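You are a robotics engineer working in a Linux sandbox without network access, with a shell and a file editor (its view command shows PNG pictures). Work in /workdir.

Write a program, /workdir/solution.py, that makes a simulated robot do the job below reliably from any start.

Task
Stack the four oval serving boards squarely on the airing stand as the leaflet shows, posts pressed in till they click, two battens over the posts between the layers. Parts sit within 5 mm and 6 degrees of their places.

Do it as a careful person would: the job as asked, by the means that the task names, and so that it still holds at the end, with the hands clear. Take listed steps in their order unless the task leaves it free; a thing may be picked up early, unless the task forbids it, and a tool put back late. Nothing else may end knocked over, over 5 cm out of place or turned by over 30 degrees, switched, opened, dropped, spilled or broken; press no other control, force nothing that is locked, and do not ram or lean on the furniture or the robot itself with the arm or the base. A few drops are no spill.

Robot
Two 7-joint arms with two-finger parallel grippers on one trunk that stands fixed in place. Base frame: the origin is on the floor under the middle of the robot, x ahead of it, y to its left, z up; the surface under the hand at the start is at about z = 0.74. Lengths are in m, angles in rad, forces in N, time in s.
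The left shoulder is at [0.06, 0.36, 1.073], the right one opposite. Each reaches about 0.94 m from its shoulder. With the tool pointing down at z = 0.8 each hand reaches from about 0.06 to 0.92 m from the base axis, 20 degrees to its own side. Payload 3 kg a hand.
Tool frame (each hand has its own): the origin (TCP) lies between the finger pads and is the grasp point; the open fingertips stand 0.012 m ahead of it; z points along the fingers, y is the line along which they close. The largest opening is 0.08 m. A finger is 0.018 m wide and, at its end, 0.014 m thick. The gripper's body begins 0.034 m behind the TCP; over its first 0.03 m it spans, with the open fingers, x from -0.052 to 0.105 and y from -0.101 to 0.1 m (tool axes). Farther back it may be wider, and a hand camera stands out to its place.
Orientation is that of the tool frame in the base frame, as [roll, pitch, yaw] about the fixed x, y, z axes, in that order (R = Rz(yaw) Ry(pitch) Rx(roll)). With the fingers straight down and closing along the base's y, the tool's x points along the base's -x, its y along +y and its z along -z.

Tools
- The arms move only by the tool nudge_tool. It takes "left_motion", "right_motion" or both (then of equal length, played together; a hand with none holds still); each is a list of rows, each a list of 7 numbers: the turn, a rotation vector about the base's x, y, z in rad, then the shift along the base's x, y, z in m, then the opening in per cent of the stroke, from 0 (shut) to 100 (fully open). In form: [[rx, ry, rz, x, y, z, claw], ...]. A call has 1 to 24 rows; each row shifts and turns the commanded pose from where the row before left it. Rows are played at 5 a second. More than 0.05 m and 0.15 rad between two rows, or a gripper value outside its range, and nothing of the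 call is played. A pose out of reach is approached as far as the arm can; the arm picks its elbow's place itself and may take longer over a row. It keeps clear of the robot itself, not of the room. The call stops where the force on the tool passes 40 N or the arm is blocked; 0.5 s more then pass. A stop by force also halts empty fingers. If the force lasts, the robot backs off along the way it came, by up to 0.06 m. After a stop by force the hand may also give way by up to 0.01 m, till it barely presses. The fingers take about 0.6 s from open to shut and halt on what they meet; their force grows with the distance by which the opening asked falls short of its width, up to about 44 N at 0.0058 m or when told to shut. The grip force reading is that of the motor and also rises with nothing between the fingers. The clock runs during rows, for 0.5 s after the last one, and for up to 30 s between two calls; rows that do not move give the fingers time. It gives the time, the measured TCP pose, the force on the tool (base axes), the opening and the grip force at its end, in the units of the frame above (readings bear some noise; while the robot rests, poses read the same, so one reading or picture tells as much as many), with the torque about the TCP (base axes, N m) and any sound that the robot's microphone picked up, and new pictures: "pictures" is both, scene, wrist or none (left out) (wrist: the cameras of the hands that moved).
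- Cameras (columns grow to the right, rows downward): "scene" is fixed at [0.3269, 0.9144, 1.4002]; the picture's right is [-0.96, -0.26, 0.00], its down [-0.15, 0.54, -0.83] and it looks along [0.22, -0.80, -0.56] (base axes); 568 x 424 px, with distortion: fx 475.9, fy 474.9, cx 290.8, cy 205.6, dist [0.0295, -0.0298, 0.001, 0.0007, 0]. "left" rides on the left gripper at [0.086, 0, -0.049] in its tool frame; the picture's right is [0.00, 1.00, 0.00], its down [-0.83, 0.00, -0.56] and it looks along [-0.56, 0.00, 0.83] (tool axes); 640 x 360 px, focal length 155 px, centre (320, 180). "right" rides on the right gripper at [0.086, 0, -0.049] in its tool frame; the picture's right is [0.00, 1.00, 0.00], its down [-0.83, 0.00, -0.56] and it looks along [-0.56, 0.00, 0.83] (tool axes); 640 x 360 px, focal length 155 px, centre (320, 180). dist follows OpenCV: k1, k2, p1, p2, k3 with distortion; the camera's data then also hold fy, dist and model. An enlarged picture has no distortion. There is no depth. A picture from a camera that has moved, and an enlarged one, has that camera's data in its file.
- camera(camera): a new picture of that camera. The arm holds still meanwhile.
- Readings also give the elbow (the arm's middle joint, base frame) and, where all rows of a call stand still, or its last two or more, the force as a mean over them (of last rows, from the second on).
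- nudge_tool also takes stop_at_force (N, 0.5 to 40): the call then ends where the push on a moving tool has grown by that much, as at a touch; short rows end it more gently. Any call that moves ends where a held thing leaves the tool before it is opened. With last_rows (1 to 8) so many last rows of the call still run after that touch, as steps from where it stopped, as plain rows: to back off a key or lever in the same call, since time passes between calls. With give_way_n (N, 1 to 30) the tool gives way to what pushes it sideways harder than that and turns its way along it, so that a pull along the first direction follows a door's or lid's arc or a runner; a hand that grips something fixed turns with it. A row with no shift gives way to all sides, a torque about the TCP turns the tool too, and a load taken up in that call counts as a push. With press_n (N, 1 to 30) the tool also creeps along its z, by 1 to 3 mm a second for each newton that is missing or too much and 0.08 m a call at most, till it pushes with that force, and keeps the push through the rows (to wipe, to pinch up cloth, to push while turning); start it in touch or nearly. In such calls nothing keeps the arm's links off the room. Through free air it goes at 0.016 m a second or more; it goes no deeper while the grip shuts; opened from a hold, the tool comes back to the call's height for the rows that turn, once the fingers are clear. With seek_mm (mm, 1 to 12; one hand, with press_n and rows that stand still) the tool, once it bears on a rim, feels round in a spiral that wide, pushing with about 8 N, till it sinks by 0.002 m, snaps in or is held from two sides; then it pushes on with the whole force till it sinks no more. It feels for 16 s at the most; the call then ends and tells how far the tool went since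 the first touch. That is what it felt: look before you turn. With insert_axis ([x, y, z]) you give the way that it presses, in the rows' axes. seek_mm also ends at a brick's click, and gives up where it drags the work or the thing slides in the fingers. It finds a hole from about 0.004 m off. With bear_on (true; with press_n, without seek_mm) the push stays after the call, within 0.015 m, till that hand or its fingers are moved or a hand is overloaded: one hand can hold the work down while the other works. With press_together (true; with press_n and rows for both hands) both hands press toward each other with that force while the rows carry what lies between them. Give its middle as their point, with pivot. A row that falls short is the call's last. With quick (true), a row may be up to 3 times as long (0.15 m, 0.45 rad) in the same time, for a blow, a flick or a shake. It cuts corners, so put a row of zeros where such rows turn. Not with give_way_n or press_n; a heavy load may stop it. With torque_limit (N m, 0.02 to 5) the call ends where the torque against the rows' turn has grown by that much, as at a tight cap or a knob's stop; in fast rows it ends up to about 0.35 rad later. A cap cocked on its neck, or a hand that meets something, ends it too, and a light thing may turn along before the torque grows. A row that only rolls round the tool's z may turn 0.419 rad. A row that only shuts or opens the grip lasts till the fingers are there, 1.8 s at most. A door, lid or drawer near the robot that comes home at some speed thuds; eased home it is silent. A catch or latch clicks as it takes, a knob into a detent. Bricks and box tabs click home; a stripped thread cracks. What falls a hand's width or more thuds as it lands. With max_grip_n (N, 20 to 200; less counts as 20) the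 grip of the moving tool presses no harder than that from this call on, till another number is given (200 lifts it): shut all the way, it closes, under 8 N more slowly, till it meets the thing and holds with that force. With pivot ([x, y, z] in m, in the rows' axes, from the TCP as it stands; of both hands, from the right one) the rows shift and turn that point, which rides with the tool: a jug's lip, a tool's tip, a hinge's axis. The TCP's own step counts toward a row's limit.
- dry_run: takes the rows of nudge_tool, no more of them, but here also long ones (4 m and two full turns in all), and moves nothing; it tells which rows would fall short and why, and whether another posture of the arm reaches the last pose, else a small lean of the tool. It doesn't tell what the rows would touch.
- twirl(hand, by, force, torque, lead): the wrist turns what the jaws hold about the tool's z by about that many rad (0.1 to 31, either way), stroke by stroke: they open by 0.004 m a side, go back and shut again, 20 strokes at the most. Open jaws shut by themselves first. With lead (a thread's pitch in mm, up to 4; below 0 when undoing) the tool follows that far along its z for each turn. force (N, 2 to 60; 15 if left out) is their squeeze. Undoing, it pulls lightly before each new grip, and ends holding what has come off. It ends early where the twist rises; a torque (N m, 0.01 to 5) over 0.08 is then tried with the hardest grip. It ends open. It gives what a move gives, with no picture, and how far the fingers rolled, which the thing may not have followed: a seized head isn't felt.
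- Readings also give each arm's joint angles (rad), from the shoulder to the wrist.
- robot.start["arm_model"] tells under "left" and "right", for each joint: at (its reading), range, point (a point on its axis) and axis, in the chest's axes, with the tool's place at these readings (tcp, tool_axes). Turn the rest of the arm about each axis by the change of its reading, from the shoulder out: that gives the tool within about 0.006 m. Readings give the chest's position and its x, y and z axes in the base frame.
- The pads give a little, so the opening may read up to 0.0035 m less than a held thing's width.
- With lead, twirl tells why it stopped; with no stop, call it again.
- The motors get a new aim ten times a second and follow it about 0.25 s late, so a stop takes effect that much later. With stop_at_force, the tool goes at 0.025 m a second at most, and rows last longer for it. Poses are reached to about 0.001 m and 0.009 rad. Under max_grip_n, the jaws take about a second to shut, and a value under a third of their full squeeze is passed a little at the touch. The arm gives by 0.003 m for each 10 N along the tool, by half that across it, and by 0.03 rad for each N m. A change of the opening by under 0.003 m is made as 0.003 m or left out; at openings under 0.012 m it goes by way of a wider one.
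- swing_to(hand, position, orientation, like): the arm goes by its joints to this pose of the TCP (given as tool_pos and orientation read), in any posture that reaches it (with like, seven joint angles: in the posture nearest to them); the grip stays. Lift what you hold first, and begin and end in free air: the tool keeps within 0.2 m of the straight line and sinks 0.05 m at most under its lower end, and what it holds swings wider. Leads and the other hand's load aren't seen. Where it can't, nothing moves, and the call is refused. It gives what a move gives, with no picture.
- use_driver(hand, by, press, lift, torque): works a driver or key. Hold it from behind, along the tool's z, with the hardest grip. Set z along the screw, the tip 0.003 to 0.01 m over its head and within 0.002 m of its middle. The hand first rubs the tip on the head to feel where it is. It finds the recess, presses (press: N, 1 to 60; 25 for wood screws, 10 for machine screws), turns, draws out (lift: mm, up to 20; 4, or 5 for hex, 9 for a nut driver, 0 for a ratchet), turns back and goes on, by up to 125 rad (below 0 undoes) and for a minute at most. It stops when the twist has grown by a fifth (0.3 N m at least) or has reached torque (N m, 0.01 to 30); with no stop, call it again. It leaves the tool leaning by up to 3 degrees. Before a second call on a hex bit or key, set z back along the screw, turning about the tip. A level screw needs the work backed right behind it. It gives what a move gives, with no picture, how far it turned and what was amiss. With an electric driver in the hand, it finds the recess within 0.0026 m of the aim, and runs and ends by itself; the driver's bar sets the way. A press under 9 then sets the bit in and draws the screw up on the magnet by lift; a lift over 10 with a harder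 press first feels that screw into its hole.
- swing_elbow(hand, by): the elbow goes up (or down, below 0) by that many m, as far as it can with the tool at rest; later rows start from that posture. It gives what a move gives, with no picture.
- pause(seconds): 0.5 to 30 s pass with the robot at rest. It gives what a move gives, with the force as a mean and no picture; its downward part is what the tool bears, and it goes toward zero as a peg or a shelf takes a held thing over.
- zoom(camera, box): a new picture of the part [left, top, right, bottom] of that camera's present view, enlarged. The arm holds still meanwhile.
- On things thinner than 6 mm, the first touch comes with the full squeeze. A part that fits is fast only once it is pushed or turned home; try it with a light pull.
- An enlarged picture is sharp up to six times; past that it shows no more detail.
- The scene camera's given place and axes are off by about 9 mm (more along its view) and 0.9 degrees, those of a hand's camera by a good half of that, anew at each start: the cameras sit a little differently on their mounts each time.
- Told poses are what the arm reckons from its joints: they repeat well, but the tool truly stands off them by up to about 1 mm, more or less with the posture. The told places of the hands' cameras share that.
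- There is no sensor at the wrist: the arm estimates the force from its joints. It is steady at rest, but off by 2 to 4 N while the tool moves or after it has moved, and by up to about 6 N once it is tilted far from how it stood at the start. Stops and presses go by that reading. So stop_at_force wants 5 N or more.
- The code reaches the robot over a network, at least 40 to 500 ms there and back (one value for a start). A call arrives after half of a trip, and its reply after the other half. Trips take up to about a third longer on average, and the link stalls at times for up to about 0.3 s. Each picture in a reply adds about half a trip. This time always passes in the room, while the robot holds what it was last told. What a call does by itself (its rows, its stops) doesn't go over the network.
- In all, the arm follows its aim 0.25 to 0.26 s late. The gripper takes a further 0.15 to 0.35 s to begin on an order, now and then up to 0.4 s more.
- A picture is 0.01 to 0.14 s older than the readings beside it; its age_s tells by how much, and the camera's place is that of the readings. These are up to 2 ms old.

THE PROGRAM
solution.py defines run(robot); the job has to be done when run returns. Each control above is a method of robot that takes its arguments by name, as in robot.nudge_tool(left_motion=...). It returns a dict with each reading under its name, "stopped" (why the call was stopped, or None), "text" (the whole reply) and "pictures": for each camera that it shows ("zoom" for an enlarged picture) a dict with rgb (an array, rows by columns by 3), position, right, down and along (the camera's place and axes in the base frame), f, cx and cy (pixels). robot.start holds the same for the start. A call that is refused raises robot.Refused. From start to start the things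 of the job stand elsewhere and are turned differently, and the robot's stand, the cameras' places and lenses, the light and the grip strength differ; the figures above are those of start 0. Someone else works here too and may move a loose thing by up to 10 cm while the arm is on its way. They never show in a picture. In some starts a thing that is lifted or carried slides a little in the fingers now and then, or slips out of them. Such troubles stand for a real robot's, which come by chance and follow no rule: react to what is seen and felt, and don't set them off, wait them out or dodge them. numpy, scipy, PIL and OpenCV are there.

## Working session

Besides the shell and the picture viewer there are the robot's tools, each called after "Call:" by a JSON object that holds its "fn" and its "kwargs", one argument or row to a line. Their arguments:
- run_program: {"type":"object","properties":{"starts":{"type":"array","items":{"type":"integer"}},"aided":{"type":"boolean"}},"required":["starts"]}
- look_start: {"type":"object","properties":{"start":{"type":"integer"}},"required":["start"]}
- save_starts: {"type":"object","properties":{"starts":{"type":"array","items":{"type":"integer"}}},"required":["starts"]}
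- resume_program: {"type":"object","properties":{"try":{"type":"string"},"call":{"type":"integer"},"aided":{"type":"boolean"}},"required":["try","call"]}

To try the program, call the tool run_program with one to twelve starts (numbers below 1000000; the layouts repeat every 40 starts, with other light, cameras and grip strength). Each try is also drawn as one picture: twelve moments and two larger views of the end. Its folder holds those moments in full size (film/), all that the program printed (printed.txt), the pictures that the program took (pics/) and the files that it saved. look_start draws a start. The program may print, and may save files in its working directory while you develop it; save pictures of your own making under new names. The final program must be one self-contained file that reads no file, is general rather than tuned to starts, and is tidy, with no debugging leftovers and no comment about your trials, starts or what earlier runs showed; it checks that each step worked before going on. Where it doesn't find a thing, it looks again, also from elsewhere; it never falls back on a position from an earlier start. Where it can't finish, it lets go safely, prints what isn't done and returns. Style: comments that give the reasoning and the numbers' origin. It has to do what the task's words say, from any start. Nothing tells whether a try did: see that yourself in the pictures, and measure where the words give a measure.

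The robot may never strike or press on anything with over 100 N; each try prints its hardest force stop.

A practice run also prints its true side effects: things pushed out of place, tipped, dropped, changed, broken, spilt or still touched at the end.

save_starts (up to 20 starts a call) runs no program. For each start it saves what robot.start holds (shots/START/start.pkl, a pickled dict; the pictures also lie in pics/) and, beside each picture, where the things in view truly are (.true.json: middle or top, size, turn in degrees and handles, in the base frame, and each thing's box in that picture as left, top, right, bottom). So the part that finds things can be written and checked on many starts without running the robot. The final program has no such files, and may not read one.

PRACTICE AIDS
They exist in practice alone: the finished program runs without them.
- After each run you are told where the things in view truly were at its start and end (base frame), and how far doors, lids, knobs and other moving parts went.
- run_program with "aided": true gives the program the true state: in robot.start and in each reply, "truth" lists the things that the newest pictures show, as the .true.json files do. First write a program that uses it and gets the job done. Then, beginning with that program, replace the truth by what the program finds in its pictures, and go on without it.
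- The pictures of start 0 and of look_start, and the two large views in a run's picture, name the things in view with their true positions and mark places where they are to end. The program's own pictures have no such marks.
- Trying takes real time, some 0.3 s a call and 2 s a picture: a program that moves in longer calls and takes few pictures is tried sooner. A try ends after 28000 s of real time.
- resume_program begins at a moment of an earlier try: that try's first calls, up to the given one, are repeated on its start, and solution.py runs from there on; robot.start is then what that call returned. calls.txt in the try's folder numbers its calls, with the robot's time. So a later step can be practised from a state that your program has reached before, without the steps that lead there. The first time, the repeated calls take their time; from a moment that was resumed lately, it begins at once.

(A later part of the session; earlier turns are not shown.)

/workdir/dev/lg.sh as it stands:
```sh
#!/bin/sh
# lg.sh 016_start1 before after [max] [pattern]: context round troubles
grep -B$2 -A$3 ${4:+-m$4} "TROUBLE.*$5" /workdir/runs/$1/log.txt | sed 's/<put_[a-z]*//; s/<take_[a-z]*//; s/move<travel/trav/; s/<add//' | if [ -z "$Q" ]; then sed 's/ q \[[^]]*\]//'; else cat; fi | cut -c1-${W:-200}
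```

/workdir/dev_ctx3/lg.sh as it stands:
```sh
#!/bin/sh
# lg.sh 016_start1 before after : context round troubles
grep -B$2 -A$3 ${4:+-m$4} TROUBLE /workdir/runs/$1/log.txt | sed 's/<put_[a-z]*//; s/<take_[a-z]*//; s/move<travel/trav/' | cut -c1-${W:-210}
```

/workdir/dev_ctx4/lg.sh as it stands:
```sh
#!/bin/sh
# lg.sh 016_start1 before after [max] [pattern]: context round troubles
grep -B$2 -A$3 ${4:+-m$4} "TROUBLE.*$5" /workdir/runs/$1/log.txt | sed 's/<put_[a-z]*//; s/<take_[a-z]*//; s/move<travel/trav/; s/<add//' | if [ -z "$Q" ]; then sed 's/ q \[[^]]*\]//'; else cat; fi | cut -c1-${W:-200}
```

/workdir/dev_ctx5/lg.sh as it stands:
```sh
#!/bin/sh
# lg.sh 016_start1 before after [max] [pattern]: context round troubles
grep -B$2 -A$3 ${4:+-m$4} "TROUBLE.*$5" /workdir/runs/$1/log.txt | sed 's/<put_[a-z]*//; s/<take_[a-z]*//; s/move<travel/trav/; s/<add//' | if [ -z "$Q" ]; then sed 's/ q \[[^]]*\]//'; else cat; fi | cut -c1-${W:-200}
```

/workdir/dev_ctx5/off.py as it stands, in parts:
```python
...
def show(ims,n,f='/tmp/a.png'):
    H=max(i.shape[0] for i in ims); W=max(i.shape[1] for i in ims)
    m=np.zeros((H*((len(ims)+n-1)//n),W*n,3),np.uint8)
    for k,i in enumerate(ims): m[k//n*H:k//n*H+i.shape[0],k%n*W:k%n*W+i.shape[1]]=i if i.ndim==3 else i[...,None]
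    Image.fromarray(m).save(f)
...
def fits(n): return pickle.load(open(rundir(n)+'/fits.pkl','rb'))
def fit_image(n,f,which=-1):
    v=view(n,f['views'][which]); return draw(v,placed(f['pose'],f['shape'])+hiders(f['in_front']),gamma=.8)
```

Call:
{"fn": "run_program", "kwargs": {
  "starts": [17,21,4,26,27,29,30,31]
}}

```text
start 17: the program ran to its end; ended at 495 s after 302 calls; force stops 0; side effects: none; picture: runs/024_start17/film.png
truly, at the start (base frame, m): airing stand middle [0.571, 0.104, 0.761], turned -89.0 degrees; oval serving board middle [0.445, 0.55, 0.832], turned -117.0 degrees; spacer batten middle [0.43, -0.188, 0.75], turned -169.0 degrees; spacer batten middle [0.543, -0.143, 0.75], turned -166.0 degrees; oval serving board middle [0.497, 0.524, 0.832], turned -117.0 degrees; spacer batten middle [0.633, -0.213, 0.75], turned -179.0 degrees; spacer batten middle [0.69, -0.189, 0.75], turned -180.0 degrees; oval serving board middle [0.549, 0.499, 0.832], turned -117.0 degrees; spacer batten middle [0.739, -0.151, 0.75], turned -176.0 degrees; spacer batten middle [0.8, -0.168, 0.75], turned 178.0 degrees; oval serving board middle [0.601, 0.473, 0.832], turned -117.0 degrees; corner post middle [0.803, 0.322, 0.826], turned 69.0 degrees; corner post middle [0.785, 0.275, 0.826], turned 69.0 degrees; corner post middle [0.767, 0.228, 0.826], turned 69.0 degrees; corner post middle [0.749, 0.182, 0.826], turned 69.0 degrees; glass tube middle [0.595, -0.405, 0.818], turned 90.0 degrees
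truly, at the end (base frame, m): airing stand middle [0.569, 0.105, 0.761], turned -90.0 degrees; oval serving board middle [0.445, 0.55, 0.832], turned -117.0 degrees; spacer batten middle [0.43, -0.188, 0.75], turned -169.0 degrees; spacer batten middle [0.543, -0.143, 0.75], turned -166.0 degrees; oval serving board middle [0.497, 0.524, 0.832], turned -117.0 degrees; spacer batten middle [0.633, -0.213, 0.75], turned -179.0 degrees; spacer batten middle [0.69, -0.189, 0.75], turned -180.0 degrees; oval serving board middle [0.549, 0.499, 0.832], turned -117.0 degrees; spacer batten middle [0.739, -0.151, 0.75], turned -176.0 degrees; spacer batten middle [0.8, -0.168, 0.75], turned 178.0 degrees; oval serving board middle [0.601, 0.473, 0.832], turned -117.0 degrees; corner post middle [0.482, 0.189, 0.847], turned 29.0 degrees; corner post middle [0.483, 0.019, 0.847], turned 14.0 degrees; corner post middle [0.655, 0.19, 0.847], turned 85.0 degrees; corner post middle [0.354, 0.1, 0.747], turned 0.0 degrees; board holder middle [0.522, 0.512, 0.777], turned -117.0 degrees
post 4: dropped on purpose
post 4: no post could be taken where it was
post 4: the hand met something above a post
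post 4: a post is no longer where it was
post 4: a post is no longer where it was
post 4: a post is no longer where it was
FAILED post 4

start 21: the program ran to its end; ended at 557 s after 296 calls; force stops 0; side effects: none; picture: runs/024_start21/film.png
truly, at the start (base frame, m): airing stand middle [0.567, 0.11, 0.761], turned -87.0 degrees; oval serving board middle [0.49, 0.53, 0.832], turned -109.0 degrees; spacer batten middle [0.496, -0.184, 0.75], turned -179.0 degrees; spacer batten middle [0.565, -0.204, 0.75], turned -179.0 degrees; oval serving board middle [0.545, 0.512, 0.832], turned -109.0 degrees; spacer batten middle [0.609, -0.174, 0.75], turned 180.0 degrees; spacer batten middle [0.68, -0.214, 0.75], turned -175.0 degrees; oval serving board middle [0.6, 0.493, 0.832], turned -109.0 degrees; spacer batten middle [0.751, -0.144, 0.75], turned -178.0 degrees; spacer batten middle [0.796, -0.17, 0.75], turned -180.0 degrees; oval serving board middle [0.655, 0.475, 0.832], turned -109.0 degrees; corner post middle [0.773, 0.27, 0.826], turned 77.0 degrees; corner post middle [0.762, 0.221, 0.826], turned 77.0 degrees; corner post middle [0.751, 0.172, 0.826], turned 77.0 degrees; corner post middle [0.74, 0.123, 0.826], turned 77.0 degrees; glass tube middle [0.595, -0.405, 0.818], turned 90.0 degrees
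truly, at the end (base frame, m): airing stand middle [0.567, 0.11, 0.761], turned -87.0 degrees; oval serving board middle [0.49, 0.53, 0.832], turned -109.0 degrees; spacer batten middle [0.496, -0.184, 0.75], turned -179.0 degrees; spacer batten middle [0.565, -0.204, 0.75], turned -179.0 degrees; oval serving board middle [0.545, 0.512, 0.832], turned -109.0 degrees; spacer batten middle [0.609, -0.174, 0.75], turned 180.0 degrees; spacer batten middle [0.68, -0.214, 0.75], turned -175.0 degrees; oval serving board middle [0.6, 0.493, 0.832], turned -109.0 degrees; spacer batten middle [0.751, -0.144, 0.75], turned -178.0 degrees; spacer batten middle [0.796, -0.17, 0.75], turned -180.0 degrees; oval serving board middle [0.655, 0.475, 0.832], turned -109.0 degrees; corner post middle [0.476, 0.191, 0.847], turned 71.0 degrees; corner post middle [0.484, 0.021, 0.847], turned 55.0 degrees; corner post middle [0.649, 0.199, 0.847], turned 78.0 degrees; corner post middle [0.35, 0.107, 0.747], turned 0.0 degrees; glass tube middle [0.595, -0.405, 0.818], turned 90.0 degrees
post 4: dropped on purpose
post 4: no post could be taken where it was
post 4: a post is no longer where it was
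post 4: a post is no longer where it was
post 4: a post is no longer where it was
post 4: a post is no longer where it was
FAILED post 4

start 4: the program ran to its end; ended at 435 s after 209 calls; force stops 0; side effects: none; picture: runs/024_start4/film.png
truly, at the start (base frame, m): airing stand middle [0.546, 0.121, 0.761], turned -111.0 degrees; oval serving board middle [0.626, 0.443, 0.832], turned -66.0 degrees; spacer batten middle [0.49, -0.166, 0.75], turned 178.0 degrees; spacer batten middle [0.576, -0.164, 0.75], turned 178.0 degrees; oval serving board middle [0.679, 0.467, 0.832], turned -66.0 degrees; spacer batten middle [0.635, -0.158, 0.75], turned -177.0 degrees; spacer batten middle [0.694, -0.157, 0.75], turned 179.0 degrees; oval serving board middle [0.732, 0.491, 0.832], turned -66.0 degrees; spacer batten middle [0.742, -0.168, 0.75], turned 177.0 degrees; spacer batten middle [0.793, -0.119, 0.75], turned -179.0 degrees; oval serving board middle [0.784, 0.515, 0.832], turned -66.0 degrees; corner post middle [0.785, 0.193, 0.826], turned 89.0 degrees; corner post middle [0.784, 0.143, 0.826], turned 89.0 degrees; corner post middle [0.783, 0.093, 0.826], turned 89.0 degrees; corner post middle [0.783, 0.043, 0.826], turned 89.0 degrees; glass tube middle [0.651, -0.405, 0.818], turned 90.0 degrees
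truly, at the end (base frame, m): airing stand middle [0.545, 0.121, 0.761], turned -111.0 degrees; oval serving board middle [0.626, 0.443, 0.832], turned -66.0 degrees; spacer batten middle [0.49, -0.166, 0.75], turned 178.0 degrees; spacer batten middle [0.576, -0.164, 0.75], turned 178.0 degrees; oval serving board middle [0.679, 0.467, 0.832], turned -66.0 degrees; spacer batten middle [0.635, -0.158, 0.75], turned -177.0 degrees; spacer batten middle [0.694, -0.157, 0.75], turned 179.0 degrees; oval serving board middle [0.732, 0.491, 0.832], turned -66.0 degrees; spacer batten middle [0.742, -0.168, 0.75], turned 177.0 degrees; spacer batten middle [0.793, -0.119, 0.75], turned -179.0 degrees; oval serving board middle [0.784, 0.515, 0.832], turned -66.0 degrees; corner post middle [0.494, 0.231, 0.847], turned 89.0 degrees; corner post middle [0.434, 0.072, 0.847], turned 68.0 degrees; corner post middle [0.749, 0.192, 0.747], turned -180.0 degrees; corner post middle [0.681, 0.134, 0.747], turned 171.0 degrees; glass tube middle [0.595, -0.405, 0.818], turned 90.0 degrees
post 3: dropped on purpose
post 3: a post is no longer where it was
post 3: a post is no longer where it was
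post 3: dropped on purpose
post 3: a post is no longer where it was
post 3: a post is no longer where it was
FAILED post 3

start 26: the program ran to its end; ended at 279 s after 154 calls; force stops 0; side effects: none; picture: runs/024_start26/film.png
truly, at the start (base frame, m): airing stand middle [0.583, 0.123, 0.761], turned -95.0 degrees; oval serving board middle [0.507, 0.422, 0.832], turned -62.0 degrees; spacer batten middle [0.456, -0.191, 0.75], turned 178.0 degrees; spacer batten middle [0.529, -0.172, 0.75], turned -166.0 degrees; oval serving board middle [0.558, 0.449, 0.832], turned -62.0 degrees; spacer batten middle [0.639, -0.209, 0.75], turned 179.0 degrees; spacer batten middle [0.682, -0.17, 0.75], turned 180.0 degrees; oval serving board middle [0.609, 0.476, 0.832], turned -62.0 degrees; spacer batten middle [0.728, -0.182, 0.75], turned -178.0 degrees; spacer batten middle [0.78, -0.174, 0.75], turned 177.0 degrees; oval serving board middle [0.66, 0.504, 0.832], turned -62.0 degrees; corner post middle [0.761, 0.129, 0.826], turned 91.0 degrees; corner post middle [0.762, 0.079, 0.826], turned 91.0 degrees; corner post middle [0.763, 0.029, 0.826], turned 91.0 degrees; corner post middle [0.764, -0.021, 0.826], turned 91.0 degrees; glass tube middle [0.595, -0.405, 0.818], turned 90.0 degrees
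truly, at the end (base frame, m): airing stand middle [0.583, 0.123, 0.761], turned -95.0 degrees; oval serving board middle [0.507, 0.422, 0.832], turned -62.0 degrees; spacer batten middle [0.456, -0.191, 0.75], turned 178.0 degrees; spacer batten middle [0.529, -0.172, 0.75], turned -166.0 degrees; oval serving board middle [0.558, 0.449, 0.832], turned -62.0 degrees; spacer batten middle [0.639, -0.209, 0.75], turned 179.0 degrees; spacer batten middle [0.682, -0.17, 0.75], turned 180.0 degrees; oval serving board middle [0.609, 0.476, 0.832], turned -62.0 degrees; spacer batten middle [0.728, -0.182, 0.75], turned -178.0 degrees; spacer batten middle [0.78, -0.174, 0.75], turned 177.0 degrees; oval serving board middle [0.66, 0.504, 0.832], turned -62.0 degrees; corner post middle [0.817, 0.063, 0.747], turned -178.0 degrees; corner post middle [0.762, 0.079, 0.826], turned 89.0 degrees; corner post middle [0.763, 0.029, 0.826], turned 91.0 degrees; corner post middle [0.764, -0.021, 0.826], turned 91.0 degrees; glass tube middle [0.595, -0.405, 0.818], turned 90.0 degrees
post 1: dropped on purpose
post 1: a post is no longer where it was
post 1: a post is no longer where it was
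post 1: a post is no longer where it was
post 1: a post is no longer where it was
post 1: a post is no longer where it was
FAILED post 1

start 27: the program ran to its end; ended at 324 s after 162 calls; force stops 0; side effects: none; picture: runs/024_start27/film.png
truly, at the start (base frame, m): airing stand middle [0.636, 0.153, 0.761], turned -88.0 degrees; oval serving board middle [0.606, 0.512, 0.832], turned -111.0 degrees; spacer batten middle [0.495, -0.121, 0.75], turned 3.0 degrees; spacer batten middle [0.583, -0.106, 0.75], turned 174.0 degrees; oval serving board middle [0.661, 0.492, 0.832], turned -111.0 degrees; spacer batten middle [0.657, -0.167, 0.75], turned -179.0 degrees; spacer batten middle [0.719, -0.187, 0.75], turned 172.0 degrees; oval serving board middle [0.715, 0.471, 0.832], turned -111.0 degrees; spacer batten middle [0.782, -0.136, 0.75], turned -176.0 degrees; spacer batten middle [0.839, -0.149, 0.75], turned -177.0 degrees; oval serving board middle [0.769, 0.451, 0.832], turned -111.0 degrees; corner post middle [0.802, 0.244, 0.826], turned 100.0 degrees; corner post middle [0.811, 0.194, 0.826], turned 100.0 degrees; corner post middle [0.819, 0.145, 0.826], turned 100.0 degrees; corner post middle [0.828, 0.096, 0.826], turned 100.0 degrees; glass tube middle [0.645, -0.405, 0.818], turned 90.0 degrees
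truly, at the end (base frame, m): airing stand middle [0.636, 0.153, 0.761], turned -88.0 degrees; oval serving board middle [0.606, 0.512, 0.832], turned -111.0 degrees; spacer batten middle [0.495, -0.121, 0.75], turned 3.0 degrees; spacer batten middle [0.583, -0.106, 0.75], turned 174.0 degrees; oval serving board middle [0.661, 0.492, 0.832], turned -111.0 degrees; spacer batten middle [0.657, -0.167, 0.75], turned -179.0 degrees; spacer batten middle [0.719, -0.187, 0.75], turned 172.0 degrees; oval serving board middle [0.715, 0.471, 0.832], turned -111.0 degrees; spacer batten middle [0.782, -0.136, 0.75], turned -176.0 degrees; spacer batten middle [0.839, -0.149, 0.75], turned -177.0 degrees; oval serving board middle [0.769, 0.451, 0.832], turned -111.0 degrees; corner post middle [0.881, 0.255, 0.76], turned 96.0 degrees; corner post middle [0.27, 0.498, 0.747], turned 151.0 degrees; corner post middle [0.82, 0.145, 0.826], turned 100.0 degrees; corner post middle [0.828, 0.096, 0.826], turned 100.0 degrees; glass tube middle [0.645, -0.405, 0.818], turned 90.0 degrees
post 1: dropped on purpose
post 1: the fingers met something on the way down
post 1: the fingers met something on the way down
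post 1: the fingers met something on the way down
post 1: a post is no longer where it was
post 1: dropped on purpose
FAILED post 1

start 29: the program ran to its end; ended at 388 s after 227 calls; force stops 3, the hardest at 419 N; side effects: none; picture: runs/024_start29/film.png
truly, at the start (base frame, m): airing stand middle [0.613, 0.135, 0.761], turned -88.0 degrees; oval serving board middle [0.557, 0.458, 0.832], turned -100.0 degrees; spacer batten middle [0.49, -0.143, 0.75], turned 177.0 degrees; spacer batten middle [0.55, -0.209, 0.75], turned 176.0 degrees; oval serving board middle [0.614, 0.448, 0.832], turned -100.0 degrees; spacer batten middle [0.623, -0.141, 0.75], turned -177.0 degrees; spacer batten middle [0.681, -0.18, 0.75], turned -175.0 degrees; oval serving board middle [0.671, 0.438, 0.832], turned -100.0 degrees; spacer batten middle [0.743, -0.114, 0.75], turned 177.0 degrees; spacer batten middle [0.796, -0.17, 0.75], turned -180.0 degrees; oval serving board middle [0.728, 0.428, 0.832], turned -100.0 degrees; corner post middle [0.772, 0.226, 0.826], turned 88.0 degrees; corner post middle [0.771, 0.176, 0.826], turned 88.0 degrees; corner post middle [0.769, 0.126, 0.826], turned 88.0 degrees; corner post middle [0.768, 0.076, 0.826], turned 88.0 degrees; glass tube middle [0.595, -0.405, 0.818], turned 90.0 degrees
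truly, at the end (base frame, m): airing stand middle [0.613, 0.135, 0.761], turned -87.0 degrees; oval serving board middle [0.556, 0.458, 0.832], turned -100.0 degrees; spacer batten middle [0.49, -0.143, 0.75], turned 177.0 degrees; spacer batten middle [0.55, -0.209, 0.75], turned 176.0 degrees; oval serving board middle [0.613, 0.448, 0.832], turned -100.0 degrees; spacer batten middle [0.623, -0.141, 0.75], turned -177.0 degrees; spacer batten middle [0.681, -0.18, 0.75], turned -175.0 degrees; oval serving board middle [0.67, 0.438, 0.832], turned -100.0 degrees; spacer batten middle [0.743, -0.114, 0.75], turned 177.0 degrees; spacer batten middle [0.796, -0.17, 0.75], turned -180.0 degrees; oval serving board middle [0.725, 0.429, 0.832], turned -100.0 degrees; corner post middle [0.522, 0.216, 0.847], turned 88.0 degrees; corner post middle [0.53, 0.046, 0.847], turned 71.0 degrees; corner post middle [0.695, 0.224, 0.847], turned 92.0 degrees; corner post middle [0.852, 0.194, 0.747], turned 169.0 degrees; glass tube middle [0.595, -0.405, 0.818], turned 90.0 degrees
post 4: dropped on purpose
post 4: dropped on purpose
post 4: the fingers met something on the way down
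post 4: the left arm was stopped on its way
post 4: the left arm was stopped on its way
post 4: the left arm was stopped on its way
FAILED post 4

start 30: the program crashed; ended at 285 s after 180 calls; force stops 0; side effects: none; picture: runs/024_start30/film.png
truly, at the start (base frame, m): airing stand middle [0.587, 0.055, 0.761], turned -93.0 degrees; oval serving board middle [0.487, 0.464, 0.832], turned -104.0 degrees; spacer batten middle [0.422, -0.232, 0.75], turned 145.0 degrees; spacer batten middle [0.571, -0.181, 0.75], turned -177.0 degrees; oval serving board middle [0.543, 0.45, 0.832], turned -104.0 degrees; spacer batten middle [0.628, -0.219, 0.75], turned -176.0 degrees; spacer batten middle [0.683, -0.235, 0.75], turned -180.0 degrees; oval serving board middle [0.599, 0.436, 0.832], turned -104.0 degrees; spacer batten middle [0.738, -0.229, 0.75], turned 174.0 degrees; spacer batten middle [0.796, -0.22, 0.75], turned -180.0 degrees; oval serving board middle [0.656, 0.423, 0.832], turned -104.0 degrees; corner post middle [0.765, 0.194, 0.826], turned 93.0 degrees; corner post middle [0.767, 0.144, 0.826], turned 93.0 degrees; corner post middle [0.77, 0.094, 0.826], turned 93.0 degrees; corner post middle [0.773, 0.044, 0.826], turned 93.0 degrees; glass tube middle [0.595, -0.455, 0.818], turned 90.0 degrees
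truly, at the end (base frame, m): airing stand middle [0.587, 0.054, 0.761], turned -93.0 degrees; oval serving board middle [0.487, 0.464, 0.832], turned -104.0 degrees; spacer batten middle [0.422, -0.232, 0.75], turned 145.0 degrees; spacer batten middle [0.571, -0.181, 0.75], turned -177.0 degrees; oval serving board middle [0.543, 0.45, 0.832], turned -104.0 degrees; spacer batten middle [0.628, -0.219, 0.75], turned -176.0 degrees; spacer batten middle [0.683, -0.235, 0.75], turned -180.0 degrees; oval serving board middle [0.599, 0.436, 0.832], turned -104.0 degrees; spacer batten middle [0.738, -0.229, 0.75], turned 174.0 degrees; spacer batten middle [0.796, -0.22, 0.75], turned -180.0 degrees; oval serving board middle [0.656, 0.423, 0.832], turned -104.0 degrees; corner post middle [0.708, 0.282, 0.747], turned 58.0 degrees; corner post middle [0.766, 0.14, 0.826], turned 93.0 degrees; corner post middle [0.504, 0.143, 0.847], turned 80.0 degrees; corner post middle [0.771, 0.04, 0.826], turned 93.0 degrees; post holder middle [0.767, 0.115, 0.751], turned -87.0 degrees
post 1: dropped on purpose
post 1: dropped on purpose
post 1: a post is no longer where it was
post 2: a post is no longer where it was
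post 2: a post is no longer where it was
solution.py:774: RuntimeWarning: invalid value encountered in arccos
  return shift(*foot) @ turn("z", direction(axis)) @ turn("y", np.degrees(np.arccos(axis[2])))
Traceback (most recent call last):
  File "solution.py", line 1662, in run
    if not job.attempt(name,step): print('FAILED',name); break
           ~~~~~~~~~~~^^^^^^^^^^^
  File "solution.py", line 1626, in _attempted
    return _attempt(self, name, step)
  File "solution.py", line 1553, in attempt
    step()
    ~~~~^^
  File "solution.py", line 1528, in add
    take()
    ~~~~^^
  File "solution.py", line 1123, in take_post
    posts = self.expected or self.look_for_posts(eye)
                             ~~~~~~~~~~~~~~~~~~~^^^^^
  File "solution.py", line 1100, in look_for_posts
    posts = self.posts_near(eye, apply(self.stack.pose, [0, 0, 0.07]) + [x, y, 0], lean)
  File "solution.py", line 1093, in posts_near
    return sorted((pose for pose in find_posts(views, target) if all(apart(pose, other) > 0.015 for other in fixed)),
                                    ~~~~~~~~~~^^^^^^^^^^^^^^^
  File "solution.py", line 739, in find_posts
    pose, share = max(fits, key=lambda fit: peg_shows(views, fit[0]))
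                  ~~~^^^^^^^^^^^^^^^^^^^^^^^^^^^^^^^^^^^^^^^^^^^^^^^^
ValueError: max() iterable argument is empty

start 31: the program ran to its end; ended at 419 s after 246 calls; force stops 0; side effects: none; picture: runs/024_start31/film.png
truly, at the start (base frame, m): airing stand middle [0.609, 0.175, 0.761], turned -85.0 degrees; oval serving board middle [0.522, 0.471, 0.832], turned -75.0 degrees; spacer batten middle [0.39, -0.07, 0.75], turned 148.0 degrees; spacer batten middle [0.531, -0.088, 0.75], turned -157.0 degrees; oval serving board middle [0.578, 0.486, 0.832], turned -75.0 degrees; spacer batten middle [0.622, -0.1, 0.75], turned 179.0 degrees; spacer batten middle [0.672, -0.123, 0.75], turned -177.0 degrees; oval serving board middle [0.634, 0.501, 0.832], turned -75.0 degrees; spacer batten middle [0.731, -0.099, 0.75], turned -176.0 degrees; spacer batten middle [0.795, -0.16, 0.75], turned 179.0 degrees; oval serving board middle [0.69, 0.515, 0.832], turned -75.0 degrees; corner post middle [0.771, 0.257, 0.826], turned 94.0 degrees; corner post middle [0.775, 0.207, 0.826], turned 94.0 degrees; corner post middle [0.779, 0.157, 0.826], turned 94.0 degrees; corner post middle [0.782, 0.107, 0.826], turned 94.0 degrees; glass tube middle [0.595, -0.355, 0.818], turned 90.0 degrees
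truly, at the end (base frame, m): airing stand middle [0.609, 0.175, 0.761], turned -85.0 degrees; oval serving board middle [0.522, 0.471, 0.832], turned -75.0 degrees; spacer batten middle [0.39, -0.07, 0.75], turned 148.0 degrees; spacer batten middle [0.531, -0.088, 0.75], turned -157.0 degrees; oval serving board middle [0.578, 0.486, 0.832], turned -75.0 degrees; spacer batten middle [0.622, -0.1, 0.75], turned 179.0 degrees; spacer batten middle [0.672, -0.123, 0.75], turned -177.0 degrees; oval serving board middle [0.634, 0.501, 0.832], turned -75.0 degrees; spacer batten middle [0.731, -0.099, 0.75], turned -176.0 degrees; spacer batten middle [0.795, -0.16, 0.75], turned 179.0 degrees; oval serving board middle [0.69, 0.515, 0.832], turned -75.0 degrees; corner post middle [0.516, 0.252, 0.847], turned 92.0 degrees; corner post middle [0.581, 0.229, 0.767], turned -90.0 degrees; corner post middle [0.53, 0.083, 0.847], turned 74.0 degrees; corner post middle [0.735, 0.183, 0.747], turned 1.0 degrees; glass tube middle [0.595, -0.355, 0.818], turned 90.0 degrees
post 1: the left arm was stopped on its way
post 2: dropped on purpose
post 2: dropped on purpose
post 3: no post could be taken where it was
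post 3: no post could be taken where it was
post 3: no post could be taken where it was
post 3: a post is no longer where it was
post 3: no post could be taken where it was
post 3: no post could be taken where it was
FAILED post 3
```

```bash
cd /workdir; W=260 Q=1 dev/lg.sh 024_start29 3 0 3 "stopped" | cut -c1-260; echo; W=200 dev/lg.sh 024_start21 3 0 1 "no longer";  W=200 dev/lg.sh 024_start26 3 0 1 "no longer"; W=200 dev/lg.sh 024_start4 3 0 1 "no longer";  W=200 dev/lg.sh 024_start17 2 0 1 "above"; W=200 dev/lg.sh 024_start27 3 0 1 "met"
```

```text
   LOOK 50 left lift_post zoom 1.6
   FIT 127 [50] fit_post<lift_post share 0.90 d [15.  0. -0.] [-0.  0.  0.] at [0.8408 0.1682 0.7643] -15.0
280.9 l 1 move<close_on<lift_post p [0.8272, 0.1485, 0.805] F [0.7, -1.1, 0.2] op 0.0298 q [0.2, 1.2, 0.3, 0.9, -1.1, 1.2, -0.8] ['hardest press of base, trunk or arm so far: 32 N', 'stops so far: 4, the hardest at 419 N', 'stopped in row 1 (left hand): the fo
TROUBLE the left arm was stopped on its way move<close_on<lift_post
--
   LOOK 59 left lift_post zoom 1.6
   FIT 166 [59] fit_post<lift_post share 0.89 d [13.8 -0.1  0. ] [ 0. -0.  0.] at [0.8428 0.1652 0.7553] -17.1
328.5 l 1 move<close_on<lift_post p [0.8301, 0.1414, 0.8038] F [1.1, -1.7, 2.0] op 0.0298 q [0.2, 1.2, 0.3, 0.9, -1.1, 1.2, -0.8] ['hardest press of base, trunk or arm so far: 32 N', 'stops so far: 5, the hardest at 419 N', 'stopped in row 1 (left hand): the f
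TROUBLE the left arm was stopped on its way move<close_on<lift_post
--
   LOOK 68 left lift_post zoom 1.6
   FIT 205 [68] fit_post<lift_post share 0.89 d [14.4 -0.   0. ] [-0.  0. -0.] at [0.842  0.1665 0.759 ] -19.0
375.2 l 1 move<close_on<lift_post p [0.827, 0.1476, 0.8044] F [0.4, -1.5, 0.3] op 0.0298 q [0.2, 1.2, 0.3, 0.9, -1.1, 1.2, -0.8] ['hardest press of base, trunk or arm so far: 32 N', 'stops so far: 6, the hardest at 419 N', 'stopped in row 1 (left hand): the fo
TROUBLE the left arm was stopped on its way move<close_on<lift_post

333.5 l 1 feel<lift_post 7 p [0.4965, 0.0484, 0.9895] F [0.4, 1.3, 0.2] op 0.0296 
   LOOK 53 left lift_post zoom 2.4
   FIT 124 [53] fit_post<lift_post share 0.10 d [ 3.2 -3.1  0. ] [-0.  0. -0.] at [0.502  0.0402 0.9082] 47.5
TROUBLE a post is no longer where it was lift_post
103.8 l 24 feel<lift_post 7 p [0.7832, 0.1115, 0.8222] F [-0.5, 1.6, 0.0] op 0.0296 
   LOOK 24 left lift_post zoom 1.5
   FIT 57 [24] fit_post<lift_post share 0.36 d [1.6 1.5 0. ] [-0.  0. -0.] at [0.8104 0.0911 0.7651] 30.1
TROUBLE a post is no longer where it was lift_post
217.5 l 11 feel<lift_post 7 p [0.8483, 0.0698, 0.8883] F [0.7, -1.9, 1.4] op 0.0305 
   LOOK 32 left lift_post zoom 1.9
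   FIT 62 [32] fit_post<lift_post share 0.20 d [-9.7 -1.2 -0. ] [ 0.  0. -0.] at [0.893  0.0579 0.8497] -119.4
TROUBLE a post is no longer where it was lift_post
297.7 l 3 feel<lift_post 7 p [0.4982, 0.1954, 0.9353] F [-1.4, -1.4, 1.7] op 0.0285 ['stopped in row 3 (left hand): touch']
298.8 l 2 feel<lift_post 7 p [0.4985, 0.1952, 0.9353] F [-0.3, -1.1, 1.6] op 0.0285 ['stopped in row 2 (left hand): touch']
TROUBLE the hand met something above a post lift_post
113.2 l 1 move<close_on<lift_post p [0.7878, 0.2249, 0.8098] F [0.4, 1.9, 0.7] op 0.03 
116.5 l 11 feel<close_on<lift_post 7 p [0.7885, 0.2369, 0.7888] F [0.9, 2.2, 0.7] op 0.0297 ['stopped in row 11 (left hand): touch']
118.0 l 3 feel<close_on<lift_post 7 p [0.7885, 0.2368, 0.7888] F [0.2, 2.3, 0.4] op 0.0297 ['stopped in row 3 (left hand): touch']
TROUBLE the fingers met something on the way down close_on<lift_post
```

```bash
cd /workdir; grep -n "force on the tool\|stops so far" runs/024_start29/log.txt | head -3 | cut -c1-480; grep -B12 "FIT 127 " runs/024_start29/log.txt | cut -c1-150; python3 - <<'E'
exec(open('/workdir/dev/off.py').read())
F=fits('24.29'); f=F[127]
g=[x for x in F[:127] if x['share']>.44][-1]
show([fit_image('24.29',g,0),fit_image('24.29',g,3),fit_image('24.29',f),np.asarray(Image.open(sorted(glob.glob('runs/024_start29/film/*'))[8]).convert('RGB').resize((480,360)))],2)
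E
```

```text
251:229.3 l 12 feel<close_on<lift_post 7 p [0.856, 0.2485, 0.7769] F [3.0, -1.2, 2.1] op 0.0298 q [-0.3, 1.3, 0.6, 1.0, -0.0, 0.9, 1.2] ['the left wrist leant on something, up to 21 N', 'stops so far: 1', 'stopped in row 7 (left hand): the arm was blocked; the commanded pose is now the measured one']
252:231.1 l 6 feel<close_on<lift_post 7 p [0.8626, 0.2494, 0.7734] F [0.6, -3.0, -0.2] op 0.0298 q [-0.3, 1.4, 0.6, 0.9, -0.0, 0.9, 1.2] ['the left wrist leant on something, up to 30 N', 'stops so far: 2', 'stopped in row 6 (left hand): the arm was blocked; the commanded pose is now the measured one']
253:233.0 l 5 feel<close_on<lift_post 7 p [0.8647, 0.2495, 0.7714] F [-1.2, -3.1, 0.3] op 0.0298 q [-0.3, 1.4, 0.6, 0.9, -0.0, 0.9, 1.2] ['the left wrist leant on something, up to 34 N', 'hardest press of base, trunk or arm so far: 32 N', 'stops so far: 3', 'stopped in row 5 (left hand): the arm was blocked (hand on something outside); the commanded pose is now the measured one']
   FIT 118 [46, 47, 48, 49] fit_post<find_posts<posts_near share 0.27 d [ 7.7  1.4 -4. ] [ 0.1 -1.4 -0. ] at [0.8286 0.1385 0.7887] -101.0
   FIT 119 [46, 47, 48, 49] fit_post<find_posts<posts_near share 0.46 d [-0.5  0.2 -0.3] [-0.5  0.9  0. ] at [0.9043 0.0635 0.848 ] 115.2
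   FIT 120 [46, 47, 48, 49] fit_post<find_posts<posts_near share 0.86 d [ 6.3 -4.3  3.5] [ 1.3 -1.2 -0. ] at [0.8541 0.2272 0.7586] 81.1
   FIT 121 [46, 47, 48, 49] fit_post<find_posts<posts_near share 0.72 d [ 8.5  2.5 -3. ] [ 1.8 -0.7  0. ] at [0.8401 0.1471 0.7519] 81.5
   FIT 122 [46, 47, 48, 49] fit_post<find_posts<posts_near share 0.95 d [ 4.  -1.8  0.6] [-0.6  0.7 -0. ] at [0.8576 0.2325 0.7496] 79.3
   FIT 123 [46, 47, 48, 49] fit_post<find_posts<posts_near share 0.88 d [ 2.4  2.3 -1.9] [-0.2 -1.2  0. ] at [0.8434 0.1542 0.7446] 79.3
   FIT 124 [46, 47, 48, 49] fit_post<find_posts<posts_near share 0.31 d [ 1.6 -3.5 -1.3] [1.4 0.7 0. ] at [0.8946 0.0565 0.8566] 129.4
   FIT 125 [46, 47, 48, 49] fit_post<find_posts<posts_near share 0.29 d [-0.3 -2.  -2.8] [ 1.8 -3.3  0. ] at [0.6382 0.0082 0.8217] 66.7
   FIT 126 [46, 47, 48, 49] fit_post<find_posts<posts_near share 0.42 d [ 1.  -2.1 -8.2] [-1.1 -1.5  0. ] at [0.7418 0.0049 0.7961] 85.5
274.9 l 11 move<travel<lift_post p [0.8186, 0.1509, 0.9396] F [2.3, -2.0, 2.3] op 0.0298 q [0.2, 1.0, 0.4, 1.1, -1.1, 1.3, -0.9] ['hardest press of ba
279.6 l 21 feel<lift_post<take_post 7 p [0.8185, 0.1509, 0.8349] F [0.4, -1.9, 1.0] op 0.0298 q [0.2, 1.1, 0.3, 1.0, -1.1, 1.2, -0.8] ['hardest press 
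   LOOK 50 left lift_post<take_post<add zoom 1.6
   FIT 127 [50] fit_post<lift_post<take_post share 0.90 d [15.  0. -0.] [-0.  0.  0.] at [0.8408 0.1682 0.7643] -15.0
```

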